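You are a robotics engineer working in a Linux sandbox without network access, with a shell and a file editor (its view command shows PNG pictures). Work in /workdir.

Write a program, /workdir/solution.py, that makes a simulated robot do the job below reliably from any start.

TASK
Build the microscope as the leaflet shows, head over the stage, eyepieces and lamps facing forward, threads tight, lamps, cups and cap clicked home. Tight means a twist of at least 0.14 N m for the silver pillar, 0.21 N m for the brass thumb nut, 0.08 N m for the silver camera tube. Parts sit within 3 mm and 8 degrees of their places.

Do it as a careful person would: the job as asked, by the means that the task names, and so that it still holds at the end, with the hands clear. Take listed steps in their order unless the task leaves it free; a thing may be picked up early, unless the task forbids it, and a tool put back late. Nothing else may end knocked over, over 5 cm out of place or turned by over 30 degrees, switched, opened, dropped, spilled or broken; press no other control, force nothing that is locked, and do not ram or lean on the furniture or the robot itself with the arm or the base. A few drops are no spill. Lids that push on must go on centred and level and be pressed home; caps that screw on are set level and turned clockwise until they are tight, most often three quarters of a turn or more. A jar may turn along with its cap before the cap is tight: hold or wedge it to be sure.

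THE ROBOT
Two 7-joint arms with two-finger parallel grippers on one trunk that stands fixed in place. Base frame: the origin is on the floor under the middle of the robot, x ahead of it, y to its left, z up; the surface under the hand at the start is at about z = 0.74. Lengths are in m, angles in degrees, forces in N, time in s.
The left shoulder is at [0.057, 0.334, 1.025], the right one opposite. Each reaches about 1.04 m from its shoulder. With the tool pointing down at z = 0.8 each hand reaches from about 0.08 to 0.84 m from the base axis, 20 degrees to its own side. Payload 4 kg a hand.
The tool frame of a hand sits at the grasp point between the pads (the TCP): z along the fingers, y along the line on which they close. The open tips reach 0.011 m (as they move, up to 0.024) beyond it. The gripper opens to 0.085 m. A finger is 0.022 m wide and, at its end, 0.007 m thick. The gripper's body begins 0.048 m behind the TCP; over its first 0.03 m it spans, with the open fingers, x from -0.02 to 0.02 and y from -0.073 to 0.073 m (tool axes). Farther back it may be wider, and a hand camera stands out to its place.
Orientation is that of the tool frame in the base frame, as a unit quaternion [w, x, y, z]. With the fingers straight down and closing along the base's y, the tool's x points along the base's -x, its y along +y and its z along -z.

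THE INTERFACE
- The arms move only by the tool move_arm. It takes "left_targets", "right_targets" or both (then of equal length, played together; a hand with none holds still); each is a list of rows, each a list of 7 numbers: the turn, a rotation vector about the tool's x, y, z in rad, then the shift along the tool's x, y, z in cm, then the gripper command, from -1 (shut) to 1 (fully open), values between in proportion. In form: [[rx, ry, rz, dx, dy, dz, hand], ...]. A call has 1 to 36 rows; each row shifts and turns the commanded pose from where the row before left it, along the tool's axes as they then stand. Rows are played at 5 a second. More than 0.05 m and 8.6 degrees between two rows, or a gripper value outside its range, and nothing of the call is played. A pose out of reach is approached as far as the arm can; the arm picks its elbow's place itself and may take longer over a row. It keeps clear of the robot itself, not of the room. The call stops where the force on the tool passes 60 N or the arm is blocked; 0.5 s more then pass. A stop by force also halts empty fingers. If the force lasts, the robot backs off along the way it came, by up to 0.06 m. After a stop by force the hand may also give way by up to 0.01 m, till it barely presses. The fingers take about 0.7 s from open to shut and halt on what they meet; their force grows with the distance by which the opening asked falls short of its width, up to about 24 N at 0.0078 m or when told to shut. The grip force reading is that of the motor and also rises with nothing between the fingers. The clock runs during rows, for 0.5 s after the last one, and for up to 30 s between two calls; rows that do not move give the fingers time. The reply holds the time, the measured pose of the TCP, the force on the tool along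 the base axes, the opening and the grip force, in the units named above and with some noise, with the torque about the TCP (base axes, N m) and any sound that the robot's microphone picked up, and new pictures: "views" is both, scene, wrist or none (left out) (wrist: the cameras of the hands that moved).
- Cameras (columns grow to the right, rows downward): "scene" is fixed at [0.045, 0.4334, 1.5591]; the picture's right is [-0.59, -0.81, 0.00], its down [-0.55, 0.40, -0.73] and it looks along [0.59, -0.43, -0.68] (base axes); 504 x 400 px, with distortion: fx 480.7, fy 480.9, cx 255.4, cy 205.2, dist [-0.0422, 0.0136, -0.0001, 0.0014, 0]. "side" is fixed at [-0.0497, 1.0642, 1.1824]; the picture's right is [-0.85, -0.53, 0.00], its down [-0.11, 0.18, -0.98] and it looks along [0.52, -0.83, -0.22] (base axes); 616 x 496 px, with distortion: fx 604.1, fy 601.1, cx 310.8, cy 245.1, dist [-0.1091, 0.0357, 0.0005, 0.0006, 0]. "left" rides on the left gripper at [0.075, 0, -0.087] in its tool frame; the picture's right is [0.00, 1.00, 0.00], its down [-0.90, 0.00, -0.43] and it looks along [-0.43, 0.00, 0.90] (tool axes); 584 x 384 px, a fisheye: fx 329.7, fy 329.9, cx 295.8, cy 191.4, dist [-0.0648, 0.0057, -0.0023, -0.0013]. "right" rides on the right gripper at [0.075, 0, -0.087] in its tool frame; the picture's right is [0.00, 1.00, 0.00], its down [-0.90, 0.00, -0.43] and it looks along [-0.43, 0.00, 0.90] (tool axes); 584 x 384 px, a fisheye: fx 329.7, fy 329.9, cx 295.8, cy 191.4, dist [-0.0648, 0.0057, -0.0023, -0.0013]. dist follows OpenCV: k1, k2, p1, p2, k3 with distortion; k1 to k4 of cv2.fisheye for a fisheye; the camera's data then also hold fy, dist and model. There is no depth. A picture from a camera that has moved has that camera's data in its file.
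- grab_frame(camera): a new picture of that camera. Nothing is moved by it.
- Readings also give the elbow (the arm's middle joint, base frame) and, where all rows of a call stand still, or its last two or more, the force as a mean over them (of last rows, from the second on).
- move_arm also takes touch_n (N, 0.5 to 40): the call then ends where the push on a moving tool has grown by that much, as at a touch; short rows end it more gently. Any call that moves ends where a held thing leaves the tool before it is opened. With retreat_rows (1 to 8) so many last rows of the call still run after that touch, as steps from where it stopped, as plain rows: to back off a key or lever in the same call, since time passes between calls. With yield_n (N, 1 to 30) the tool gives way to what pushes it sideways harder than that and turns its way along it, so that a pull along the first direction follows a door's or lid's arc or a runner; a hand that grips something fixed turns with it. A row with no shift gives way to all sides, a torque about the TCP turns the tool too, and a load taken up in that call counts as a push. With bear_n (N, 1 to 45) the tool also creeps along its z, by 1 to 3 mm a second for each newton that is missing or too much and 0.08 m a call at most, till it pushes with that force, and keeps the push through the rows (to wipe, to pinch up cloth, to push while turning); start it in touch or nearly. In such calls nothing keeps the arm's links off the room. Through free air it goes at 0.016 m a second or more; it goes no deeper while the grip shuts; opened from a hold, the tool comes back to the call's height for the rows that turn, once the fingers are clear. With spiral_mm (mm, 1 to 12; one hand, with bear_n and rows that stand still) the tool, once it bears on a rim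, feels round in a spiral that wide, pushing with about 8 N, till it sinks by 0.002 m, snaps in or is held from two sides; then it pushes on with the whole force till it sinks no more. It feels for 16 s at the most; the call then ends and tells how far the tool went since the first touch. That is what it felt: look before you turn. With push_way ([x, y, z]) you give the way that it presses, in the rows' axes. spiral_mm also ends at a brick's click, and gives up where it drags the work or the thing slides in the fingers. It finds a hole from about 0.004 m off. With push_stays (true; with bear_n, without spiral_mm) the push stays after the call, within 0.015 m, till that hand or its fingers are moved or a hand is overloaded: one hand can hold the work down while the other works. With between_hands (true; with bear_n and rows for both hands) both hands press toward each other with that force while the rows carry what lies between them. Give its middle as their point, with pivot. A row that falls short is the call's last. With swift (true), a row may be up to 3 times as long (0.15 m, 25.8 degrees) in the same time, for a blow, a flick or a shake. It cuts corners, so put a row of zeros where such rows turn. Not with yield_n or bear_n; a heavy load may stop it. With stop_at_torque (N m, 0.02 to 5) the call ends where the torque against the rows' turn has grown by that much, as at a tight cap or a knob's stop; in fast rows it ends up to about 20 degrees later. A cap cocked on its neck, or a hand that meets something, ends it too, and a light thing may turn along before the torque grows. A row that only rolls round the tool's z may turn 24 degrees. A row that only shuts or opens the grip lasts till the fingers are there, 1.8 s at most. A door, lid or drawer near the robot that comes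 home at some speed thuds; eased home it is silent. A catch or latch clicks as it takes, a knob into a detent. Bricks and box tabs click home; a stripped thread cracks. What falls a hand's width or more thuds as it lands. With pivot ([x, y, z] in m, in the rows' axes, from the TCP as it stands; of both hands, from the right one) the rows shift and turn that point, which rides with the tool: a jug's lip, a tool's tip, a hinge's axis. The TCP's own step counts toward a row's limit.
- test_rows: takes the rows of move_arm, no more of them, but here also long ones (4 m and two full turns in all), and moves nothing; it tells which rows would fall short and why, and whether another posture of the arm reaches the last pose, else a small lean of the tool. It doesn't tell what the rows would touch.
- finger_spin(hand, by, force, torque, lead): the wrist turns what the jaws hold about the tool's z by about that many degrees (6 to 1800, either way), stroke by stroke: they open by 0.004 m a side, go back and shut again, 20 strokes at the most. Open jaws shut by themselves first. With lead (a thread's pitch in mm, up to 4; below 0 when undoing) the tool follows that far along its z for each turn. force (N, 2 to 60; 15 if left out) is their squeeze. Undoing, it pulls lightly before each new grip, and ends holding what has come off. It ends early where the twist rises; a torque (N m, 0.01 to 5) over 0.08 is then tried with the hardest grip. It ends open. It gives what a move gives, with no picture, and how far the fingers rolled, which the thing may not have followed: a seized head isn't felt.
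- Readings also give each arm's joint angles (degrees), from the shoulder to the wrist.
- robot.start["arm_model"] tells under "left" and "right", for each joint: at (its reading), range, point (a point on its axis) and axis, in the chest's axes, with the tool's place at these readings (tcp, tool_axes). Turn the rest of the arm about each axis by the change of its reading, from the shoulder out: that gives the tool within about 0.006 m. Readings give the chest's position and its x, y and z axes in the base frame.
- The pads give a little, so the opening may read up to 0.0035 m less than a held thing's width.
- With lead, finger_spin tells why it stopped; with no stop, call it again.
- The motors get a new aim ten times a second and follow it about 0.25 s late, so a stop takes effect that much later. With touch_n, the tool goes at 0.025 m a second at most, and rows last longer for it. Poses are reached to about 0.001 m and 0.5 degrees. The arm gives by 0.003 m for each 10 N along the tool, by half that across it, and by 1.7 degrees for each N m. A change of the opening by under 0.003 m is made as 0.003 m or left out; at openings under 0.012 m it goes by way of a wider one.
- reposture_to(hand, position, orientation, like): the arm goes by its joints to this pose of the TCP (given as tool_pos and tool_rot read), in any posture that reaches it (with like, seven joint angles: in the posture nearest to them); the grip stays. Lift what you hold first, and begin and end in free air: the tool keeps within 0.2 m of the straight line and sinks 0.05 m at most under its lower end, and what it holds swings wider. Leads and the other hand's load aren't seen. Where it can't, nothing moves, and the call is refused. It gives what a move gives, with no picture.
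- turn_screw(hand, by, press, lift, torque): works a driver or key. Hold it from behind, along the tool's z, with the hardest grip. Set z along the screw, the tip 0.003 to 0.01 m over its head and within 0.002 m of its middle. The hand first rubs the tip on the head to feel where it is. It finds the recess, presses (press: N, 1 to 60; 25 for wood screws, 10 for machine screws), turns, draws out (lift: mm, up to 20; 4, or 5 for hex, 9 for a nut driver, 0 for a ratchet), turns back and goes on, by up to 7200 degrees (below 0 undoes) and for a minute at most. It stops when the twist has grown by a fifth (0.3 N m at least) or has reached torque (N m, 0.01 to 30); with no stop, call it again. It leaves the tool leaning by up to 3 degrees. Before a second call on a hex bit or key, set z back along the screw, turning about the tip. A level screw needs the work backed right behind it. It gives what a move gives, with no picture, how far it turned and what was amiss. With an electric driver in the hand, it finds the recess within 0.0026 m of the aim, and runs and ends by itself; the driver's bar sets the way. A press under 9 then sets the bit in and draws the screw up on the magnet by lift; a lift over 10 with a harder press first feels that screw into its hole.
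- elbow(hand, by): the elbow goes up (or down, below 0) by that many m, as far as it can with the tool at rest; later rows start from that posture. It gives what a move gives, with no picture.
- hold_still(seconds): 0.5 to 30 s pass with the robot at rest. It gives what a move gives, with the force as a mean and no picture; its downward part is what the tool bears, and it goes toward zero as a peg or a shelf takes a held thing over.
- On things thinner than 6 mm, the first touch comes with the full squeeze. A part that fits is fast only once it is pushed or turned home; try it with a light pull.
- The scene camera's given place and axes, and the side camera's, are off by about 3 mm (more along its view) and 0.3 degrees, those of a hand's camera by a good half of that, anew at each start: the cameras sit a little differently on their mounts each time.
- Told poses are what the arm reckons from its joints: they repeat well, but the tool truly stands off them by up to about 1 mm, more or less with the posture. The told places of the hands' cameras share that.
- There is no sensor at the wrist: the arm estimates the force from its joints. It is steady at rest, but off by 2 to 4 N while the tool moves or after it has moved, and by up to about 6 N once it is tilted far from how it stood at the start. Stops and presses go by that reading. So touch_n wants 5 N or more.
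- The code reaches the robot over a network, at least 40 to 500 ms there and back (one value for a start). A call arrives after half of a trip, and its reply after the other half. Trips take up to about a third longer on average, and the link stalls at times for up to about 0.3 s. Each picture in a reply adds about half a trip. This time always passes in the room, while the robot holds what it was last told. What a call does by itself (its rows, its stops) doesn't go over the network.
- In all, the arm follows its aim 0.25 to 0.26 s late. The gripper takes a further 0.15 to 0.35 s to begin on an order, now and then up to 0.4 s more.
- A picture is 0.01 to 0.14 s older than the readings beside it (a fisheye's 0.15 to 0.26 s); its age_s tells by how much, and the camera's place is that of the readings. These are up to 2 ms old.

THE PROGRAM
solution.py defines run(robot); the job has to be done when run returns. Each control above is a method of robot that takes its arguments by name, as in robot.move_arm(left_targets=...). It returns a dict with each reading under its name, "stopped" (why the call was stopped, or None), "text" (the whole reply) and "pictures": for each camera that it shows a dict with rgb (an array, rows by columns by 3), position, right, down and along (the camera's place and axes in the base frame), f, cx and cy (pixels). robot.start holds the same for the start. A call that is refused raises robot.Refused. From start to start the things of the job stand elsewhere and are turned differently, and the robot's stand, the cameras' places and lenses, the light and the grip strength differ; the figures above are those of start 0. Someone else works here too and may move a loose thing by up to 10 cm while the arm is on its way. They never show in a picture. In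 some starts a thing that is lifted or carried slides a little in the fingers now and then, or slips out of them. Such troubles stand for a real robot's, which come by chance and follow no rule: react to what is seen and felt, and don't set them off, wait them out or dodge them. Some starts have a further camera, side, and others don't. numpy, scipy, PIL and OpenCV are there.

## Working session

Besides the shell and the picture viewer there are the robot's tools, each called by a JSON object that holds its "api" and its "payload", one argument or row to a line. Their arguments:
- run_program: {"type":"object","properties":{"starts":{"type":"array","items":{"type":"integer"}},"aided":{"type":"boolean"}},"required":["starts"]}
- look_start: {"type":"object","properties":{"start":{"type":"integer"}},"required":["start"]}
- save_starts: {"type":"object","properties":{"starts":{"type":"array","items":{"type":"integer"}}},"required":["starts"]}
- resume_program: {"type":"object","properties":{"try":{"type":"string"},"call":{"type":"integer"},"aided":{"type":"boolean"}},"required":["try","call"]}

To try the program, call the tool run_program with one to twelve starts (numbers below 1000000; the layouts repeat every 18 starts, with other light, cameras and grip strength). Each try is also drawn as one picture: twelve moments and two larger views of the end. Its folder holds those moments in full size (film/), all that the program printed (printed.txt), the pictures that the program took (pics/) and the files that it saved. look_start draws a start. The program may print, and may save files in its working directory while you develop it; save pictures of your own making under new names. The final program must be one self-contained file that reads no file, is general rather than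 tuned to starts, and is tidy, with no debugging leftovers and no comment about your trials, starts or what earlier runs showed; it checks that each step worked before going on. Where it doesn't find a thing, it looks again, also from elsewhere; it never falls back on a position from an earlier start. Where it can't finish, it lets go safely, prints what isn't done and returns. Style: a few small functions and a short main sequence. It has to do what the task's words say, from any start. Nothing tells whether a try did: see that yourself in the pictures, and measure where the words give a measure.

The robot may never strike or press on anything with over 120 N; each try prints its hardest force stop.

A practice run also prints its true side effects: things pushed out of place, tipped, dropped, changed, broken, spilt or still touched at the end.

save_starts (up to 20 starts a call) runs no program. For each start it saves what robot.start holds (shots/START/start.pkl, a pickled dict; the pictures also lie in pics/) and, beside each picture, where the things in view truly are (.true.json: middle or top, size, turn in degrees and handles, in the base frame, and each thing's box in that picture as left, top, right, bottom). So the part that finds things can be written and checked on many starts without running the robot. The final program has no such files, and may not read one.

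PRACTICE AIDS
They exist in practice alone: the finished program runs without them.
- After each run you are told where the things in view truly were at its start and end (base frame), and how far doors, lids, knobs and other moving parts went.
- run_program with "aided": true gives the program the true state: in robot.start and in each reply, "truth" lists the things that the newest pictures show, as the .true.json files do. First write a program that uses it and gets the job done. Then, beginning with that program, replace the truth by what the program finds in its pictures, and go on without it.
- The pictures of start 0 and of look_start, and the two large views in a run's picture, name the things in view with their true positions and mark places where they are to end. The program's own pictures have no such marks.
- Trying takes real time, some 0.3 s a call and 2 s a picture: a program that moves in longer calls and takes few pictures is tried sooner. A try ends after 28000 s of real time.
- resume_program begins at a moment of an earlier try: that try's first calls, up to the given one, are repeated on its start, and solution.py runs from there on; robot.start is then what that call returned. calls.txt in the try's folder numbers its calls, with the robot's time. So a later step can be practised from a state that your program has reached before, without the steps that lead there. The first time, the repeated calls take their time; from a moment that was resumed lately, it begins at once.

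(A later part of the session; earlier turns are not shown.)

{"api": "run_program", "payload": {
  "starts": [141,142,143,144,145,146,147,148,149,150,151,152]
}}

```text
start 141: the program ran to its end; ended at 1979 s after 927 calls; force stops 0; side effects: none; picture: runs/031_start141/film.png
truly, at the start (base frame, m): microscope base middle [0.618, 0.08, 0.761], turned -90.0 degrees; black stage plate middle [0.657, -0.099, 0.759], turned -88.0 degrees; stage clip middle [0.731, -0.081, 0.768], turned -88.0 degrees; stage clip middle [0.733, -0.131, 0.768], turned -88.0 degrees; blue spacer sleeve middle [0.796, 0.154, 0.787], turned -93.0 degrees; red thrust ring middle [0.659, -0.174, 0.758], turned -88.0 degrees; focus arm middle [0.553, 0.254, 0.765], turned -79.0 degrees; steel washer middle [0.662, -0.244, 0.757], turned -88.0 degrees; microscope head middle [0.494, 0.371, 0.818], turned 90.0 degrees; green eyepiece camera middle [0.544, -0.177, 0.766], turned -42.0 degrees; eyepiece middle [0.42, 0.001, 0.765], turned -53.0 degrees; eyepiece middle [0.787, 0.003, 0.765], turned 172.0 degrees; spot lamp middle [0.745, -0.191, 0.805], turned -88.0 degrees; spot lamp middle [0.747, -0.251, 0.805], turned -88.0 degrees; silver pillar middle [0.724, 0.271, 0.837], turned -75.0 degrees; brass thumb nut middle [0.409, -0.197, 0.747], turned -51.0 degrees
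truly, at the end (base frame, m): microscope base middle [0.554, 0.079, 0.761], turned -89.0 degrees; black stage plate middle [0.514, 0.078, 0.765], turned -15.0 degrees; stage clip middle [0.542, 0.098, 0.766], turned -88.0 degrees; stage clip middle [0.543, 0.059, 0.766], turned -89.0 degrees; blue spacer sleeve middle [0.629, 0.082, 0.817], turned -123.0 degrees; red thrust ring middle [0.629, 0.081, 0.867], turned -149.0 degrees; focus arm middle [0.566, 0.08, 0.893], turned -89.0 degrees; steel washer middle [0.63, 0.081, 0.92], turned -139.0 degrees; microscope head middle [0.507, 0.079, 0.918], turned -88.0 degrees; green eyepiece camera middle [0.525, 0.08, 1.012], turned -86.0 degrees; eyepiece middle [0.478, 0.046, 0.991], turned -94.0 degrees; eyepiece middle [0.476, 0.11, 0.991], turned -97.0 degrees; spot lamp middle [0.543, 0.145, 0.804], turned -89.0 degrees; spot lamp middle [0.546, 0.013, 0.804], turned -89.0 degrees; silver pillar middle [0.629, 0.081, 0.859], turned -117.0 degrees; brass thumb nut middle [0.629, 0.081, 0.928], turned -154.0 degrees
Looking for the eyepiece.
The microscope is built.

start 142: the program ran to its end; ended at 2332 s after 1005 calls; force stops 0; side effects: none; picture: runs/031_start142/film.png
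truly, at the start (base frame, m): microscope base middle [0.603, 0.042, 0.761], turned -88.0 degrees; black stage plate middle [0.667, -0.122, 0.759], turned -89.0 degrees; stage clip middle [0.742, -0.105, 0.768], turned -89.0 degrees; stage clip middle [0.743, -0.155, 0.768], turned -89.0 degrees; blue spacer sleeve middle [0.789, -0.022, 0.787], turned 112.0 degrees; red thrust ring middle [0.669, -0.197, 0.758], turned -89.0 degrees; focus arm middle [0.641, 0.253, 0.765], turned -93.0 degrees; steel washer middle [0.67, -0.267, 0.757], turned -89.0 degrees; microscope head middle [0.46, 0.319, 0.818], turned 135.0 degrees; green eyepiece camera middle [0.574, -0.192, 0.766], turned -125.0 degrees; eyepiece middle [0.568, -0.34, 0.765], turned -61.0 degrees; eyepiece middle [0.527, -0.427, 0.765], turned 112.0 degrees; spot lamp middle [0.754, -0.215, 0.805], turned -89.0 degrees; spot lamp middle [0.755, -0.275, 0.805], turned -89.0 degrees; silver pillar middle [0.781, 0.188, 0.837], turned -91.0 degrees; brass thumb nut middle [0.431, -0.101, 0.747], turned 49.0 degrees
truly, at the end (base frame, m): microscope base middle [0.565, 0.042, 0.761], turned -87.0 degrees; black stage plate middle [0.526, 0.04, 0.765], turned 18.0 degrees; stage clip middle [0.552, 0.061, 0.766], turned -83.0 degrees; stage clip middle [0.555, 0.022, 0.766], turned -88.0 degrees; blue spacer sleeve middle [0.64, 0.046, 0.817], turned 113.0 degrees; red thrust ring middle [0.64, 0.046, 0.867], turned -89.0 degrees; focus arm middle [0.577, 0.043, 0.893], turned -87.0 degrees; steel washer middle [0.64, 0.046, 0.92], turned -77.0 degrees; microscope head middle [0.518, 0.04, 0.918], turned -87.0 degrees; green eyepiece camera middle [0.537, 0.041, 1.012], turned -167.0 degrees; eyepiece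 middle [0.489, 0.006, 0.991], turned 6.0 degrees; eyepiece middle [0.486, 0.07, 0.991], turned -100.0 degrees; spot lamp middle [0.551, 0.108, 0.804], turned -88.0 degrees; spot lamp middle [0.559, -0.024, 0.804], turned -89.0 degrees; silver pillar middle [0.64, 0.046, 0.859], turned -132.0 degrees; brass thumb nut middle [0.64, 0.046, 0.928], turned -30.0 degrees
Looking for the eyepiece.
Trying again: a part slipped out of the right hand.
Looking for the eyepiece.
The microscope is built.

start 143: the program ran to its end; ended at 1964 s after 950 calls; force stops 0; side effects: none; picture: runs/031_start143/film.png
truly, at the start (base frame, m): microscope base middle [0.597, -0.003, 0.761], turned -95.0 degrees; black stage plate middle [0.673, -0.203, 0.759], turned -89.0 degrees; stage clip middle [0.748, -0.187, 0.768], turned -89.0 degrees; stage clip middle [0.748, -0.237, 0.768], turned -89.0 degrees; blue spacer sleeve middle [0.683, 0.162, 0.787], turned -47.0 degrees; red thrust ring middle [0.674, -0.278, 0.758], turned -89.0 degrees; focus arm middle [0.481, 0.211, 0.765], turned 72.0 degrees; steel washer middle [0.675, -0.348, 0.757], turned -89.0 degrees; microscope head middle [0.659, 0.359, 0.818], turned -49.0 degrees; green eyepiece camera middle [0.574, -0.272, 0.766], turned 54.0 degrees; eyepiece middle [0.744, -0.461, 0.765], turned 177.0 degrees; eyepiece middle [0.469, -0.442, 0.765], turned -170.0 degrees; spot lamp middle [0.759, -0.297, 0.805], turned -89.0 degrees; spot lamp middle [0.76, -0.357, 0.805], turned -89.0 degrees; silver pillar middle [0.819, 0.158, 0.837], turned -86.0 degrees; brass thumb nut middle [0.582, -0.493, 0.747], turned 107.0 degrees
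truly, at the end (base frame, m): microscope base middle [0.537, 0.016, 0.761], turned -95.0 degrees; black stage plate middle [0.497, 0.019, 0.765], turned 24.0 degrees; stage clip middle [0.527, 0.037, 0.766], turned -94.0 degrees; stage clip middle [0.523, -0.002, 0.766], turned -96.0 degrees; blue spacer sleeve middle [0.612, 0.01, 0.817], turned 21.0 degrees; red thrust ring middle [0.612, 0.01, 0.867], turned -83.0 degrees; focus arm middle [0.549, 0.015, 0.893], turned -95.0 degrees; steel washer middle [0.612, 0.01, 0.92], turned -85.0 degrees; microscope head middle [0.49, 0.021, 0.918], turned -95.0 degrees; green eyepiece camera middle [0.509, 0.02, 1.012], turned 35.0 degrees; eyepiece middle [0.463, 0.056, 0.991], turned -10.0 degrees; eyepiece middle [0.457, -0.008, 0.991], turned 105.0 degrees; spot lamp middle [0.533, 0.083, 0.804], turned -97.0 degrees; spot lamp middle [0.521, -0.049, 0.804], turned -95.0 degrees; silver pillar middle [0.612, 0.01, 0.859], turned -150.0 degrees; brass thumb nut middle [0.612, 0.01, 0.928], turned -2.0 degrees
Trying again: the fingers did not close on the base as they should.
Looking for the base.
The microscope is built.

start 144: the program ran to its end; ended at 2040 s after 922 calls; force stops 0; side effects: none; picture: runs/031_start144/film.png
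truly, at the start (base frame, m): microscope base middle [0.501, -0.031, 0.761], turned 93.0 degrees; black stage plate middle [0.65, -0.222, 0.759], turned -71.0 degrees; stage clip middle [0.716, -0.184, 0.768], turned -71.0 degrees; stage clip middle [0.732, -0.231, 0.768], turned -71.0 degrees; blue spacer sleeve middle [0.744, 0.355, 0.787], turned 81.0 degrees; red thrust ring middle [0.674, -0.293, 0.758], turned -71.0 degrees; focus arm middle [0.608, 0.17, 0.765], turned 76.0 degrees; steel washer middle [0.696, -0.36, 0.757], turned -71.0 degrees; microscope head middle [0.588, 0.334, 0.818], turned 48.0 degrees; green eyepiece camera middle [0.5, -0.281, 0.766], turned 91.0 degrees; eyepiece middle [0.734, -0.087, 0.765], turned 110.0 degrees; eyepiece middle [0.542, -0.188, 0.765], turned 4.0 degrees; spot lamp middle [0.761, -0.285, 0.805], turned -71.0 degrees; spot lamp middle [0.78, -0.342, 0.805], turned -71.0 degrees; silver pillar middle [0.704, 0.032, 0.837], turned -125.0 degrees; brass thumb nut middle [0.565, -0.395, 0.747], turned 177.0 degrees
truly, at the end (base frame, m): microscope base middle [0.501, -0.031, 0.761], turned 93.0 degrees; black stage plate middle [0.541, -0.029, 0.765], turned 3.0 degrees; stage clip middle [0.513, -0.051, 0.766], turned 92.0 degrees; stage clip middle [0.511, -0.011, 0.766], turned 89.0 degrees; blue spacer sleeve middle [0.426, -0.035, 0.817], turned 17.0 degrees; red thrust ring middle [0.426, -0.035, 0.867], turned -14.0 degrees; focus arm middle [0.489, -0.032, 0.893], turned 92.0 degrees; steel washer middle [0.425, -0.034, 0.92], turned -18.0 degrees; microscope head middle [0.549, -0.029, 0.918], turned 93.0 degrees; green eyepiece camera middle [0.53, -0.03, 1.012], turned 63.0 degrees; eyepiece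 middle [0.58, -0.06, 0.991], turned 84.0 degrees; eyepiece middle [0.577, 0.004, 0.991], turned -98.0 degrees; spot lamp middle [0.514, -0.096, 0.804], turned 92.0 degrees; spot lamp middle [0.508, 0.035, 0.804], turned 92.0 degrees; silver pillar middle [0.426, -0.034, 0.859], turned 133.0 degrees; brass thumb nut middle [0.426, -0.034, 0.928], turned 93.0 degrees
Trying again: the fingers did not close on the cap as they should.
Looking for the cap.
The microscope is built.

start 145: the program ran to its end; ended at 1993 s after 939 calls; force stops 0; side effects: none; picture: runs/031_start145/film.png
truly, at the start (base frame, m): microscope base middle [0.633, -0.082, 0.761], turned -88.0 degrees; black stage plate middle [0.652, -0.241, 0.759], turned -95.0 degrees; stage clip middle [0.728, -0.233, 0.768], turned -95.0 degrees; stage clip middle [0.724, -0.282, 0.768], turned -95.0 degrees; blue spacer sleeve middle [0.65, 0.203, 0.787], turned 1.0 degrees; red thrust ring middle [0.646, -0.316, 0.758], turned -95.0 degrees; focus arm middle [0.538, 0.099, 0.765], turned -105.0 degrees; steel washer middle [0.64, -0.385, 0.757], turned -95.0 degrees; microscope head middle [0.712, 0.324, 0.818], turned -105.0 degrees; green eyepiece camera middle [0.481, -0.286, 0.766], turned 138.0 degrees; eyepiece middle [0.557, -0.458, 0.765], turned -97.0 degrees; eyepiece middle [0.466, -0.137, 0.765], turned -163.0 degrees; spot lamp middle [0.728, -0.343, 0.805], turned -95.0 degrees; spot lamp middle [0.723, -0.403, 0.805], turned -95.0 degrees; silver pillar middle [0.738, 0.073, 0.837], turned -71.0 degrees; brass thumb nut middle [0.454, -0.193, 0.747], turned -75.0 degrees
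truly, at the end (base frame, m): microscope base middle [0.578, -0.085, 0.761], turned -89.0 degrees; black stage plate middle [0.539, -0.086, 0.765], turned -14.0 degrees; stage clip middle [0.566, -0.066, 0.766], turned -87.0 degrees; stage clip middle [0.567, -0.105, 0.766], turned -89.0 degrees; blue spacer sleeve middle [0.654, -0.083, 0.817], turned -14.0 degrees; red thrust ring middle [0.653, -0.083, 0.867], turned -92.0 degrees; focus arm middle [0.59, -0.084, 0.893], turned -89.0 degrees; steel washer middle [0.653, -0.083, 0.92], turned -110.0 degrees; microscope head middle [0.53, -0.085, 0.918], turned -89.0 degrees; green eyepiece camera middle [0.549, -0.085, 1.012], turned 94.0 degrees; eyepiece middle [0.501, -0.118, 0.991], turned 154.0 degrees; eyepiece middle [0.5, -0.054, 0.991], turned -151.0 degrees; spot lamp middle [0.567, -0.019, 0.804], turned -89.0 degrees; spot lamp middle [0.569, -0.151, 0.804], turned -89.0 degrees; silver pillar middle [0.653, -0.083, 0.859], turned -83.0 degrees; brass thumb nut middle [0.653, -0.083, 0.928], turned 135.0 degrees
Looking for the eyepiece.
The microscope is built.

start 146: the program ran to its end; ended at 1801 s after 894 calls; force stops 0; side effects: none; picture: runs/031_start146/film.png
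truly, at the start (base frame, m): microscope base middle [0.606, 0.093, 0.761], turned -89.0 degrees; black stage plate middle [0.642, -0.125, 0.759], turned -78.0 degrees; stage clip middle [0.713, -0.094, 0.768], turned -78.0 degrees; stage clip middle [0.723, -0.143, 0.768], turned -78.0 degrees; blue spacer sleeve middle [0.791, 0.332, 0.787], turned 92.0 degrees; red thrust ring middle [0.658, -0.198, 0.758], turned -78.0 degrees; focus arm middle [0.597, 0.242, 0.765], turned -86.0 degrees; steel washer middle [0.673, -0.267, 0.757], turned -78.0 degrees; microscope head middle [0.627, 0.383, 0.818], turned -80.0 degrees; green eyepiece camera middle [0.455, -0.213, 0.766], turned -12.0 degrees; eyepiece middle [0.796, 0.072, 0.765], turned 19.0 degrees; eyepiece middle [0.831, -0.234, 0.765], turned 114.0 degrees; spot lamp middle [0.745, -0.2, 0.805], turned -78.0 degrees; spot lamp middle [0.758, -0.258, 0.805], turned -78.0 degrees; silver pillar middle [0.779, 0.21, 0.837], turned -79.0 degrees; brass thumb nut middle [0.525, -0.049, 0.747], turned 158.0 degrees
truly, at the end (base frame, m): microscope base middle [0.55, 0.093, 0.761], turned -86.0 degrees; black stage plate middle [0.51, 0.09, 0.765], turned 19.0 degrees; stage clip middle [0.537, 0.112, 0.766], turned -85.0 degrees; stage clip middle [0.539, 0.073, 0.766], turned -88.0 degrees; blue spacer sleeve middle [0.625, 0.097, 0.817], turned -56.0 degrees; red thrust ring middle [0.625, 0.097, 0.867], turned -132.0 degrees; focus arm middle [0.561, 0.093, 0.893], turned -87.0 degrees; steel washer middle [0.625, 0.097, 0.92], turned -79.0 degrees; microscope head middle [0.501, 0.09, 0.918], turned -87.0 degrees; green eyepiece camera middle [0.455, -0.213, 0.766], turned -12.0 degrees; eyepiece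 middle [0.796, 0.072, 0.765], turned 19.0 degrees; eyepiece middle [0.831, -0.234, 0.765], turned 114.0 degrees; spot lamp middle [0.536, 0.158, 0.804], turned -86.0 degrees; spot lamp middle [0.544, 0.026, 0.804], turned -87.0 degrees; silver pillar middle [0.625, 0.097, 0.859], turned -134.0 degrees; brass thumb nut middle [0.625, 0.097, 0.928], turned -108.0 degrees
Looking for the tube.
Trying again: the right hand did not get where it should: None.
Trying again: no hand can turn the tube.
Trying again: no hand can turn the tube.
Trying again: no hand can turn the tube.
Trying again: no hand can turn the tube.
Trying again: no hand can turn the tube.
Trying again: no hand can turn the tube.
Stopped: no hand can turn the tube. Not done: fitting the tube, fitting the camera, fitting the eyepiece, fitting the eyepiece, fitting the cup, fitting the cup, the last check.

start 147: the program ran to its end; ended at 2148 s after 980 calls; force stops 0; side effects: none; picture: runs/031_start147/film.png
truly, at the start (base frame, m): microscope base middle [0.608, 0.005, 0.761], turned -94.0 degrees; black stage plate middle [0.666, -0.176, 0.759], turned -90.0 degrees; stage clip middle [0.741, -0.161, 0.768], turned -90.0 degrees; stage clip middle [0.741, -0.211, 0.768], turned -90.0 degrees; blue spacer sleeve middle [0.87, 0.197, 0.787], turned -118.0 degrees; red thrust ring middle [0.666, -0.251, 0.758], turned -90.0 degrees; focus arm middle [0.57, 0.198, 0.765], turned -89.0 degrees; steel washer middle [0.666, -0.321, 0.757], turned -90.0 degrees; microscope head middle [0.465, 0.313, 0.818], turned -114.0 degrees; green eyepiece camera middle [0.454, -0.406, 0.766], turned -113.0 degrees; eyepiece middle [0.585, -0.507, 0.765], turned -40.0 degrees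; eyepiece middle [0.496, -0.28, 0.765], turned -111.0 degrees; spot lamp middle [0.751, -0.271, 0.805], turned -90.0 degrees; spot lamp middle [0.751, -0.331, 0.805], turned -90.0 degrees; silver pillar middle [0.731, 0.182, 0.837], turned -74.0 degrees; brass thumb nut middle [0.761, -0.477, 0.747], turned -7.0 degrees
truly, at the end (base frame, m): microscope base middle [0.556, 0.058, 0.761], turned -94.0 degrees; black stage plate middle [0.516, 0.06, 0.765], turned 11.0 degrees; stage clip middle [0.546, 0.078, 0.766], turned -94.0 degrees; stage clip middle [0.543, 0.039, 0.766], turned -94.0 degrees; blue spacer sleeve middle [0.631, 0.053, 0.817], turned 160.0 degrees; red thrust ring middle [0.631, 0.053, 0.867], turned -141.0 degrees; focus arm middle [0.568, 0.058, 0.893], turned -94.0 degrees; steel washer middle [0.631, 0.053, 0.92], turned -69.0 degrees; microscope head middle [0.509, 0.062, 0.918], turned -93.0 degrees; green eyepiece camera middle [0.528, 0.061, 1.012], turned 94.0 degrees; eyepiece middle [0.477, 0.032, 0.991], turned -131.0 degrees; eyepiece middle [0.481, 0.096, 0.991], turned -75.0 degrees; spot lamp middle [0.55, 0.125, 0.804], turned -95.0 degrees; spot lamp middle [0.542, -0.007, 0.804], turned -96.0 degrees; silver pillar middle [0.631, 0.053, 0.859], turned -93.0 degrees; brass thumb nut middle [0.631, 0.053, 0.928], turned -138.0 degrees
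Trying again: the fingers did not close on the base as they should.
Looking for the base.
Trying again: the left hand did not get where it should: None.
The microscope is built.

start 148: the program ran to its end; ended at 2640 s after 1145 calls; force stops 0; side effects: none; picture: runs/031_start148/film.png
truly, at the start (base frame, m): microscope base middle [0.652, -0.017, 0.761], turned -90.0 degrees; black stage plate middle [0.656, -0.196, 0.759], turned -88.0 degrees; stage clip middle [0.73, -0.178, 0.768], turned -88.0 degrees; stage clip middle [0.732, -0.228, 0.768], turned -88.0 degrees; blue spacer sleeve middle [0.644, 0.299, 0.787], turned 62.0 degrees; red thrust ring middle [0.658, -0.271, 0.758], turned -88.0 degrees; focus arm middle [0.871, 0.307, 0.765], turned 109.0 degrees; steel washer middle [0.661, -0.341, 0.757], turned -88.0 degrees; microscope head middle [0.536, 0.276, 0.818], turned 37.0 degrees; green eyepiece camera middle [0.712, -0.462, 0.766], turned 110.0 degrees; eyepiece middle [0.54, -0.209, 0.765], turned -130.0 degrees; eyepiece middle [0.5, -0.398, 0.765], turned -84.0 degrees; spot lamp middle [0.744, -0.288, 0.805], turned -88.0 degrees; spot lamp middle [0.746, -0.347, 0.805], turned -88.0 degrees; silver pillar middle [0.733, 0.177, 0.837], turned -88.0 degrees; brass thumb nut middle [0.46, -0.208, 0.747], turned -73.0 degrees
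truly, at the end (base frame, m): microscope base middle [0.555, -0.018, 0.761], turned -92.0 degrees; black stage plate middle [0.516, -0.017, 0.765], turned 13.0 degrees; stage clip middle [0.545, 0.002, 0.766], turned -92.0 degrees; stage clip middle [0.543, -0.037, 0.766], turned -92.0 degrees; blue spacer sleeve middle [0.631, -0.021, 0.817], turned 58.0 degrees; red thrust ring middle [0.63, -0.021, 0.867], turned -78.0 degrees; focus arm middle [0.567, -0.018, 0.893], turned -92.0 degrees; steel washer middle [0.631, -0.021, 0.92], turned -85.0 degrees; microscope head middle [0.508, -0.016, 0.918], turned -93.0 degrees; green eyepiece camera middle [0.527, -0.016, 1.012], turned 72.0 degrees; eyepiece middle [0.479, 0.018, 0.991], turned -74.0 degrees; eyepiece middle [0.476, -0.046, 0.991], turned -156.0 degrees; spot lamp middle [0.548, 0.048, 0.804], turned -93.0 degrees; spot lamp middle [0.543, -0.084, 0.804], turned -93.0 degrees; silver pillar middle [0.63, -0.021, 0.859], turned -103.0 degrees; brass thumb nut middle [0.63, -0.021, 0.928], turned 92.0 degrees
Trying again: a part slipped out of the left hand.
Looking for the focus arm.
Looking for the head.
Trying again: a part slipped out of the right hand.
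Looking for the camera.
Trying again: a part slipped out of the right hand.
Looking for the camera.
Looking for the camera.
Looking for the cup.
The microscope is built.

start 149: the program ran to its end; ended at 2286 s after 944 calls; force stops 0; side effects: none; picture: runs/031_start149/film.png
truly, at the start (base frame, m): microscope base middle [0.598, 0.088, 0.761], turned -84.0 degrees; black stage plate middle [0.66, -0.069, 0.759], turned -91.0 degrees; stage clip middle [0.735, -0.056, 0.768], turned -91.0 degrees; stage clip middle [0.734, -0.106, 0.768], turned -91.0 degrees; blue spacer sleeve middle [0.784, 0.332, 0.787], turned 82.0 degrees; red thrust ring middle [0.658, -0.144, 0.758], turned -91.0 degrees; focus arm middle [0.626, 0.25, 0.765], turned -97.0 degrees; steel washer middle [0.656, -0.214, 0.757], turned -91.0 degrees; microscope head middle [0.444, 0.285, 0.818], turned 117.0 degrees; green eyepiece camera middle [0.397, -0.246, 0.766], turned -112.0 degrees; eyepiece middle [0.547, -0.227, 0.765], turned -8.0 degrees; eyepiece middle [0.356, 0.017, 0.765], turned -149.0 degrees; spot lamp middle [0.742, -0.166, 0.805], turned -91.0 degrees; spot lamp middle [0.741, -0.226, 0.805], turned -91.0 degrees; silver pillar middle [0.784, 0.23, 0.837], turned -95.0 degrees; brass thumb nut middle [0.614, -0.315, 0.747], turned 84.0 degrees
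truly, at the end (base frame, m): microscope base middle [0.553, 0.086, 0.761], turned -83.0 degrees; black stage plate middle [0.514, 0.081, 0.765], turned -53.0 degrees; stage clip middle [0.539, 0.105, 0.766], turned -82.0 degrees; stage clip middle [0.544, 0.065, 0.766], turned -82.0 degrees; blue spacer sleeve middle [0.627, 0.095, 0.817], turned 5.0 degrees; red thrust ring middle [0.628, 0.095, 0.867], turned -145.0 degrees; focus arm middle [0.564, 0.088, 0.893], turned -83.0 degrees; steel washer middle [0.628, 0.095, 0.92], turned -148.0 degrees; microscope head middle [0.505, 0.081, 0.918], turned -83.0 degrees; green eyepiece camera middle [0.524, 0.083, 1.012], turned 165.0 degrees; eyepiece middle [0.48, 0.046, 0.991], turned 52.0 degrees; eyepiece middle [0.471, 0.109, 0.991], turned -123.0 degrees; spot lamp middle [0.535, 0.15, 0.804], turned -83.0 degrees; spot lamp middle [0.551, 0.02, 0.804], turned -84.0 degrees; silver pillar middle [0.627, 0.096, 0.859], turned -146.0 degrees; brass thumb nut middle [0.627, 0.096, 0.928], turned -142.0 degrees
Trying again: the fingers did not close on the cap as they should.
Looking for the cap.
Looking for the camera.
The microscope is built.

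start 150: the program ran to its end; ended at 2919 s after 1268 calls; force stops 0; side effects: none; picture: runs/031_start150/film.png
truly, at the start (base frame, m): microscope base middle [0.567, -0.135, 0.761], turned 92.0 degrees; black stage plate middle [0.653, -0.287, 0.759], turned -90.0 degrees; stage clip middle [0.728, -0.271, 0.768], turned -90.0 degrees; stage clip middle [0.729, -0.321, 0.768], turned -90.0 degrees; blue spacer sleeve middle [0.429, 0.108, 0.787], turned -137.0 degrees; red thrust ring middle [0.654, -0.362, 0.758], turned -90.0 degrees; focus arm middle [0.577, 0.021, 0.765], turned -96.0 degrees; steel washer middle [0.654, -0.432, 0.757], turned -90.0 degrees; microscope head middle [0.643, 0.167, 0.818], turned -157.0 degrees; green eyepiece camera middle [0.74, -0.529, 0.766], turned -39.0 degrees; eyepiece middle [0.416, -0.288, 0.765], turned 59.0 degrees; eyepiece middle [0.464, -0.356, 0.765], turned -146.0 degrees; spot lamp middle [0.739, -0.381, 0.805], turned -90.0 degrees; spot lamp middle [0.739, -0.441, 0.805], turned -90.0 degrees; silver pillar middle [0.738, -0.041, 0.837], turned -84.0 degrees; brass thumb nut middle [0.8, -0.134, 0.747], turned -179.0 degrees
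truly, at the end (base frame, m): microscope base middle [0.552, -0.136, 0.761], turned 92.0 degrees; black stage plate middle [0.592, -0.134, 0.765], turned -28.0 degrees; stage clip middle [0.564, -0.156, 0.766], turned 93.0 degrees; stage clip middle [0.563, -0.116, 0.766], turned 93.0 degrees; blue spacer sleeve middle [0.477, -0.138, 0.817], turned -165.0 degrees; red thrust ring middle [0.477, -0.138, 0.867], turned -45.0 degrees; focus arm middle [0.54, -0.136, 0.893], turned 92.0 degrees; steel washer middle [0.477, -0.138, 0.92], turned -33.0 degrees; microscope head middle [0.601, -0.134, 0.918], turned 92.0 degrees; green eyepiece camera middle [0.582, -0.135, 1.012], turned 53.0 degrees; eyepiece middle [0.632, -0.165, 0.991], turned -48.0 degrees; eyepiece middle [0.629, -0.101, 0.991], turned 153.0 degrees; spot lamp middle [0.564, -0.202, 0.804], turned 93.0 degrees; spot lamp middle [0.56, -0.07, 0.804], turned 91.0 degrees; silver pillar middle [0.477, -0.139, 0.859], turned 10.0 degrees; brass thumb nut middle [0.477, -0.139, 0.928], turned 117.0 degrees
Trying again: a part slipped out of the left hand.
Looking for the tube.
Trying again: a part slipped out of the right hand.
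Looking for the focus arm.
Trying again: a part slipped out of the right hand.
Looking for the cup.
Trying again: the fingers did not close on the cup as they should.
Looking for the cup.
The microscope is built.

start 151: the program ran to its end; ended at 2716 s after 1163 calls; force stops 0; side effects: none; picture: runs/031_start151/film.png
truly, at the start (base frame, m): microscope base middle [0.635, -0.13, 0.761], turned -92.0 degrees; black stage plate middle [0.666, -0.295, 0.759], turned -84.0 degrees; stage clip middle [0.739, -0.272, 0.768], turned -84.0 degrees; stage clip middle [0.745, -0.322, 0.768], turned -84.0 degrees; blue spacer sleeve middle [0.697, 0.149, 0.787], turned 5.0 degrees; red thrust ring middle [0.675, -0.37, 0.758], turned -84.0 degrees; focus arm middle [0.562, 0.032, 0.765], turned -90.0 degrees; steel washer middle [0.682, -0.439, 0.757], turned -84.0 degrees; microscope head middle [0.563, 0.167, 0.818], turned 104.0 degrees; green eyepiece camera middle [0.528, -0.411, 0.766], turned -99.0 degrees; eyepiece middle [0.519, -0.257, 0.765], turned -167.0 degrees; eyepiece middle [0.368, -0.451, 0.765], turned 151.0 degrees; spot lamp middle [0.761, -0.38, 0.805], turned -84.0 degrees; spot lamp middle [0.768, -0.44, 0.805], turned -84.0 degrees; silver pillar middle [0.784, 0.073, 0.837], turned -82.0 degrees; brass thumb nut middle [0.791, -0.101, 0.747], turned 3.0 degrees
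truly, at the end (base frame, m): microscope base middle [0.607, -0.131, 0.761], turned -94.0 degrees; black stage plate middle [0.567, -0.129, 0.765], turned -19.0 degrees; stage clip middle [0.597, -0.111, 0.766], turned -94.0 degrees; stage clip middle [0.594, -0.151, 0.766], turned -93.0 degrees; blue spacer sleeve middle [0.681, -0.136, 0.817], turned 59.0 degrees; red thrust ring middle [0.682, -0.136, 0.867], turned -81.0 degrees; focus arm middle [0.618, -0.132, 0.894], turned -93.0 degrees; steel washer middle [0.682, -0.136, 0.92], turned -83.0 degrees; microscope head middle [0.293, 0.207, 0.784], turned 65.0 degrees; green eyepiece camera middle [0.528, -0.411, 0.766], turned -99.0 degrees; eyepiece middle [0.519, -0.257, 0.765], turned -167.0 degrees; eyepiece middle [0.368, -0.451, 0.765], turned 151.0 degrees; spot lamp middle [0.601, -0.064, 0.804], turned -95.0 degrees; spot lamp middle [0.593, -0.196, 0.804], turned -95.0 degrees; silver pillar middle [0.682, -0.136, 0.859], turned -101.0 degrees; brass thumb nut middle [0.682, -0.136, 0.928], turned 176.0 degrees
Trying again: the base is not where it was.
Trying again: a part slipped out of the left hand.
Looking for the base.
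Looking for the head.
Trying again: the fingers did not close on the head as they should.
Looking for the head.
Trying again: the fingers did not close on the head as they should.
Looking for the head.
Trying again: the fingers did not close on the head as they should.
Looking for the head.
Trying again: the fingers did not close on the head as they should.
Looking for the head.
Trying again: the fingers did not close on the head as they should.
Looking for the head.
Stopped: the head takes too long. Not done: fitting the head, fitting the tube, fitting the camera, fitting the eyepiece, fitting the eyepiece, fitting the cup, fitting the cup, the last check.

start 152: the program ran to its end; ended at 1986 s after 888 calls; force stops 0; side effects: none; picture: runs/031_start152/film.png
truly, at the start (base frame, m): microscope base middle [0.555, -0.113, 0.761], turned -81.0 degrees; black stage plate middle [0.663, -0.29, 0.759], turned -90.0 degrees; stage clip middle [0.738, -0.275, 0.768], turned -90.0 degrees; stage clip middle [0.738, -0.325, 0.768], turned -90.0 degrees; blue spacer sleeve middle [0.715, 0.283, 0.787], turned -164.0 degrees; red thrust ring middle [0.663, -0.365, 0.758], turned -90.0 degrees; focus arm middle [0.642, 0.055, 0.765], turned 89.0 degrees; steel washer middle [0.663, -0.435, 0.757], turned -90.0 degrees; microscope head middle [0.531, 0.172, 0.818], turned 70.0 degrees; green eyepiece camera middle [0.563, -0.45, 0.766], turned -161.0 degrees; eyepiece middle [0.655, -0.523, 0.765], turned 155.0 degrees; eyepiece middle [0.813, -0.346, 0.765], turned -10.0 degrees; spot lamp middle [0.748, -0.385, 0.805], turned -90.0 degrees; spot lamp middle [0.748, -0.445, 0.805], turned -90.0 degrees; silver pillar middle [0.787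, 0.064, 0.837], turned -82.0 degrees; brass thumb nut middle [0.761, -0.152, 0.747], turned 49.0 degrees
truly, at the end (base frame, m): microscope base middle [0.556, -0.113, 0.761], turned -81.0 degrees; black stage plate middle [0.516, -0.119, 0.765], turned -7.0 degrees; stage clip middle [0.541, -0.094, 0.766], turned -81.0 degrees; stage clip middle [0.547, -0.134, 0.766], turned -81.0 degrees; blue spacer sleeve middle [0.63, -0.101, 0.817], turned -128.0 degrees; red thrust ring middle [0.63, -0.101, 0.867], turned -68.0 degrees; focus arm middle [0.567, -0.11, 0.893], turned -82.0 degrees; steel washer middle [0.63, -0.101, 0.92], turned -42.0 degrees; microscope head middle [0.508, -0.119, 0.918], turned -82.0 degrees; green eyepiece camera middle [0.527, -0.116, 1.012], turned -93.0 degrees; eyepiece middle [0.483, -0.155, 0.991], turned 15.0 degrees; eyepiece middle [0.474, -0.092, 0.991], turned 142.0 degrees; spot lamp middle [0.536, -0.049, 0.804], turned -83.0 degrees; spot lamp middle [0.556, -0.179, 0.804], turned -82.0 degrees; silver pillar middle [0.63, -0.101, 0.859], turned -118.0 degrees; brass thumb nut middle [0.63, -0.101, 0.928], turned -133.0 degrees
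Looking for the tube.
The microscope is built.
```

```bash
cd /workdir; ls runs/031_start146; wc -l runs/031_start146/calls.txt; grep -n 'hold_still' runs/031_start146/calls.txt | head -3 | cut -c1-150; n=$(grep -n 'hold_still' runs/031_start146/calls.txt | head -1 | cut -d: -f1); sed -n "$((n-22)),$((n+8))p" runs/031_start146/calls.txt | cut -c1-220; ls runs/031_start146/pics | tail -8; ls runs/031_start151/film | tail -3; ls runs/031_start151/pics | wc -l
```

```text
calls.txt
film
film.png
pics
printed.txt
solution.py
894 runs/031_start146/calls.txt
735:735 1557.2 s hold_still
741:741 1567.3 s hold_still
759:759 1595.0 s hold_still
713 1505.3 s grab_frame
714 1512.7 s move_arm
715 1513.7 s move_arm
716 1513.8 s grab_frame
717 1515.2 s move_arm
718 1516.2 s move_arm
719 1516.3 s grab_frame
720 1518.1 s move_arm
721 1519.1 s move_arm
722 1519.2 s grab_frame
723 1521.7 s move_arm
724 1522.7 s move_arm
725 1522.7 s grab_frame
726 1524.6 s move_arm
727 1525.6 s move_arm
728 1525.7 s grab_frame
729 1527.1 s move_arm
730 1528.1 s move_arm
731 1528.2 s grab_frame
732 1553.1 s move_arm
733 1554.6 s move_arm
734 1555.6 s move_arm
735 1557.2 s hold_still
736 1558.4 s move_arm
737 1560.0 s move_arm
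738 1561.3 s move_arm
739 1564.7 s move_arm
740 1565.7 s move_arm
741 1567.3 s hold_still
742 1568.5 s move_arm
743 1570.0 s move_arm
910_left.json
910_left.png
913_left.json
913_left.png
931_left.json
931_left.png
934_left.json
934_left.png
09_1831s.png
10_2291s.png
11_2716s.png
376
```

View /workdir/runs/031_start151/film.png

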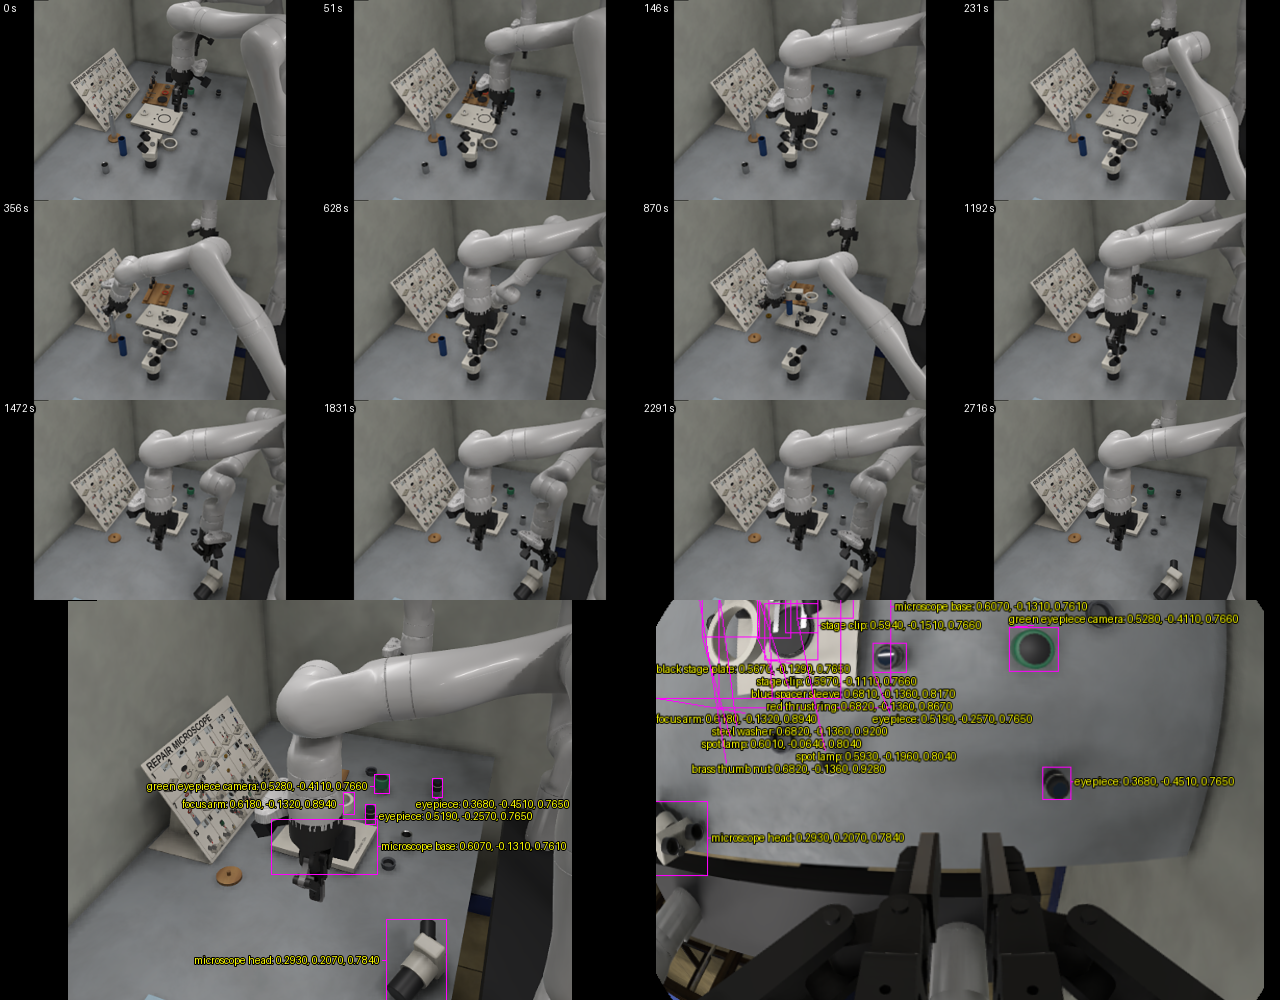

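View /workdir/runs/031_start146/film.png

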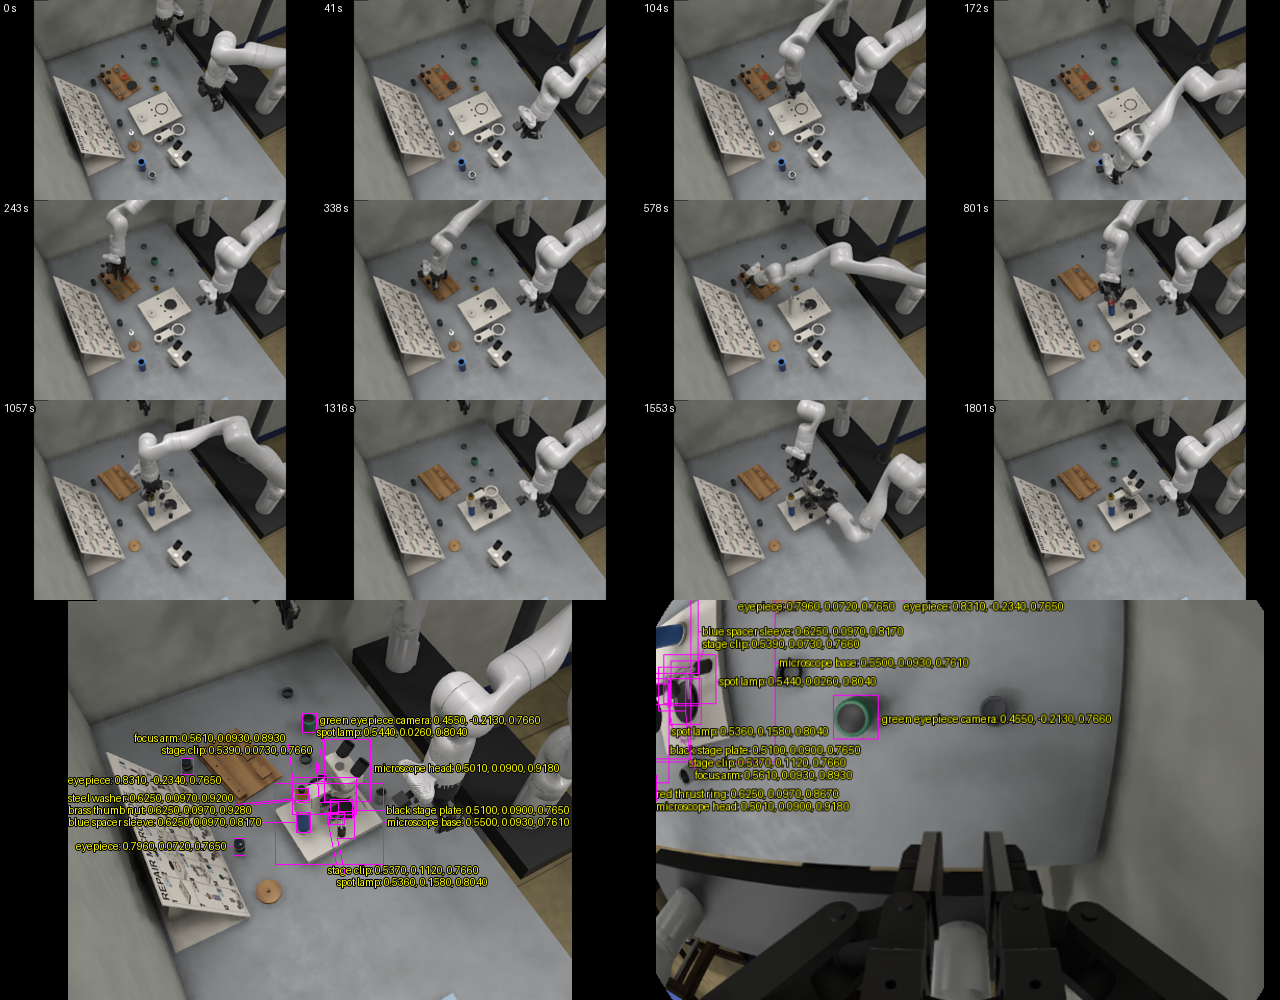

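```bash
cd /workdir && cmp solution.py v/final_031.py && echo same && python3 -m py_compile solution.py && wc solution.py && ls runs | grep 031 && ls runs/031_start150 runs/031_start150/film && for s in 141 142 143 144 145 146 147 148 149 150 151 152; do echo "== $s"; tail -n 3 runs/031_start$s/printed.txt; done
```

```text
same
 2009 12743 99448 solution.py
031_start141
031_start142
031_start143
031_start144
031_start145
031_start146
031_start147
031_start148
031_start149
031_start150
031_start151
031_start152
runs/031_start150:
calls.txt
film
film.png
pics
printed.txt
solution.py

runs/031_start150/film:
00_0s.png
01_51s.png
02_136s.png
03_241s.png
04_378s.png
05_588s.png
06_932s.png
07_1150s.png
08_1473s.png
09_1956s.png
10_2406s.png
11_2919s.png
== 141
Looking for the eyepiece.
The microscope is built.
== 142
Trying again: a part slipped out of the right hand.
Looking for the eyepiece.
The microscope is built.
== 143
Trying again: the fingers did not close on the base as they should.
Looking for the base.
The microscope is built.
== 144
Trying again: the fingers did not close on the cap as they should.
Looking for the cap.
The microscope is built.
== 145
Looking for the eyepiece.
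The microscope is built.
== 146
Trying again: no hand can turn the tube.
Trying again: no hand can turn the tube.
Stopped: no hand can turn the tube. Not done: fitting the tube, fitting the camera, fitting the eyepiece, fitting the eyepiece, fitting the cup, fitting the cup, the last check.
== 147
Looking for the base.
Trying again: the left hand did not get where it should: None.
The microscope is built.
== 148
Looking for the camera.
Looking for the cup.
The microscope is built.
== 149
Looking for the cap.
Looking for the camera.
The microscope is built.
== 150
Trying again: the fingers did not close on the cup as they should.
Looking for the cup.
The microscope is built.
== 151
Trying again: the fingers did not close on the head as they should.
Looking for the head.
Stopped: the head takes too long. Not done: fitting the head, fitting the tube, fitting the camera, fitting the eyepiece, fitting the eyepiece, fitting the cup, fitting the cup, the last check.
== 152
Looking for the tube.
The microscope is built.
```

```bash
cd /workdir && python3 - <<'E'
from PIL import Image
im=Image.open('runs/031_start150/film.png'); print(im.size)
E
```

```text
(1280, 1000)
```

View /workdir/runs/031_start150/film.png

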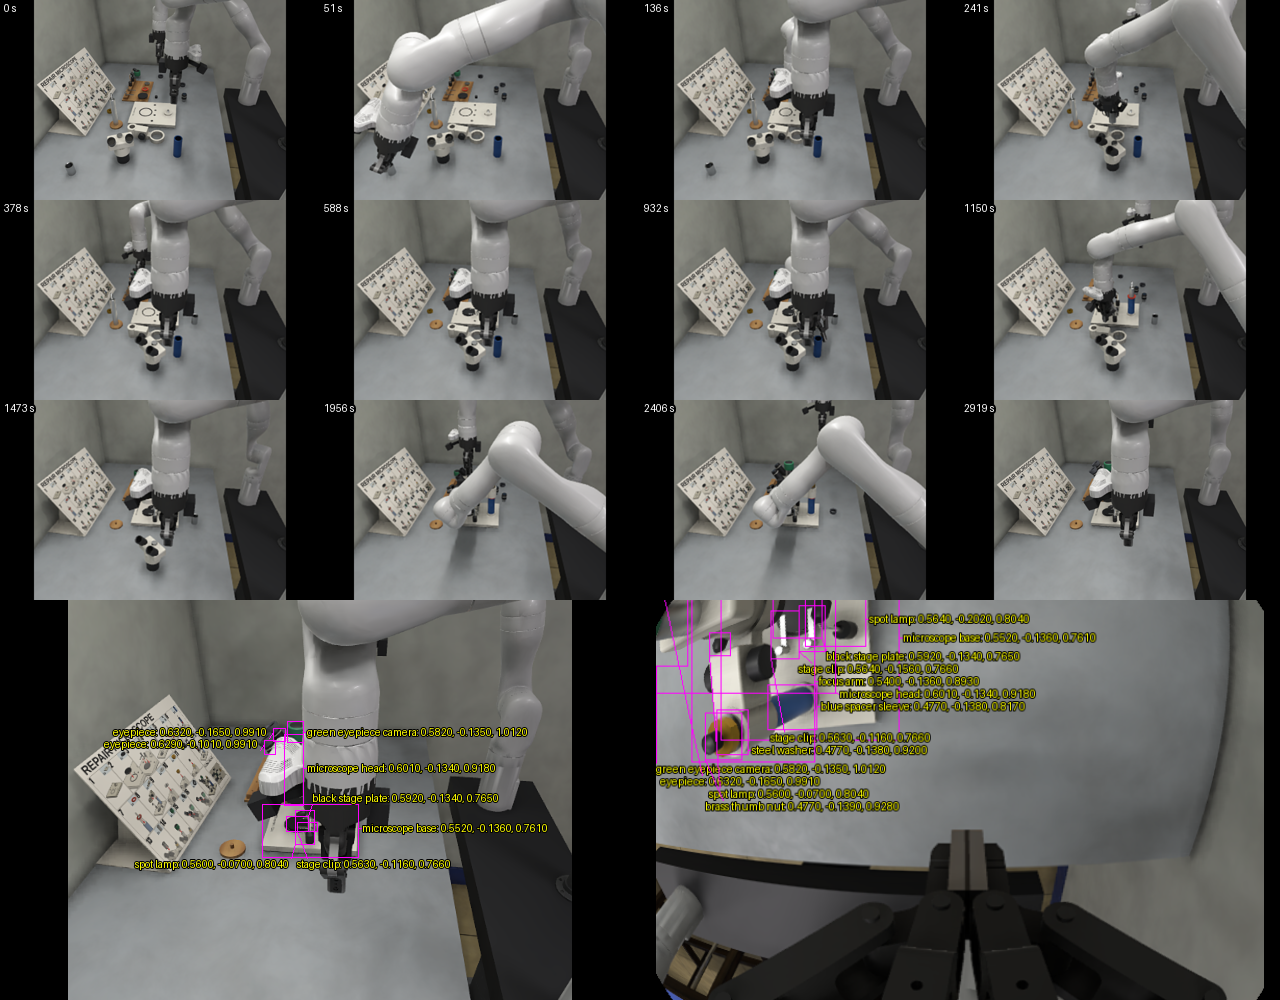

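```bash
cd /workdir && for s in 141 150; do ls runs/031_start$s/pics | grep png | tail -n 10 | tr '\n' ' '; echo; done
python3 - <<'E'
from PIL import Image, ImageDraw
import glob
ok=[141,142,143,144,145,147,148,149,150,152]
for part,ss in enumerate((ok[:5],ok[5:])):
    W,H=438,288
    M=Image.new('RGB',(W*4,H*5))
    for r,s in enumerate(ss):
        fs=sorted(glob.glob(f'runs/031_start{s}/pics/*.png'), key=lambda f:int(f.split('/')[-1].split('_')[0]))[-4:]
        for c,f in enumerate(fs):
            im=Image.open(f).convert('RGB').resize((W,H))
            ImageDraw.Draw(im).text((4,4),f'{s} {f.split("/")[-1]}',fill=(255,255,0))
            M.paste(im,(c*W,r*H))
    M.save(f'/tmp/ends{part}.png')
E
```

```text
882_right.png 895_right.png 910_right.png 921_right.png 924_right.png 937_right.png 950_right.png 965_left.png 971_left.png 983_right.png 
925_right.png 928_right.png 943_right.png 951_right.png 954_right.png 957_right.png 970_right.png 979_right.png 989_right.png 992_right.png 
```

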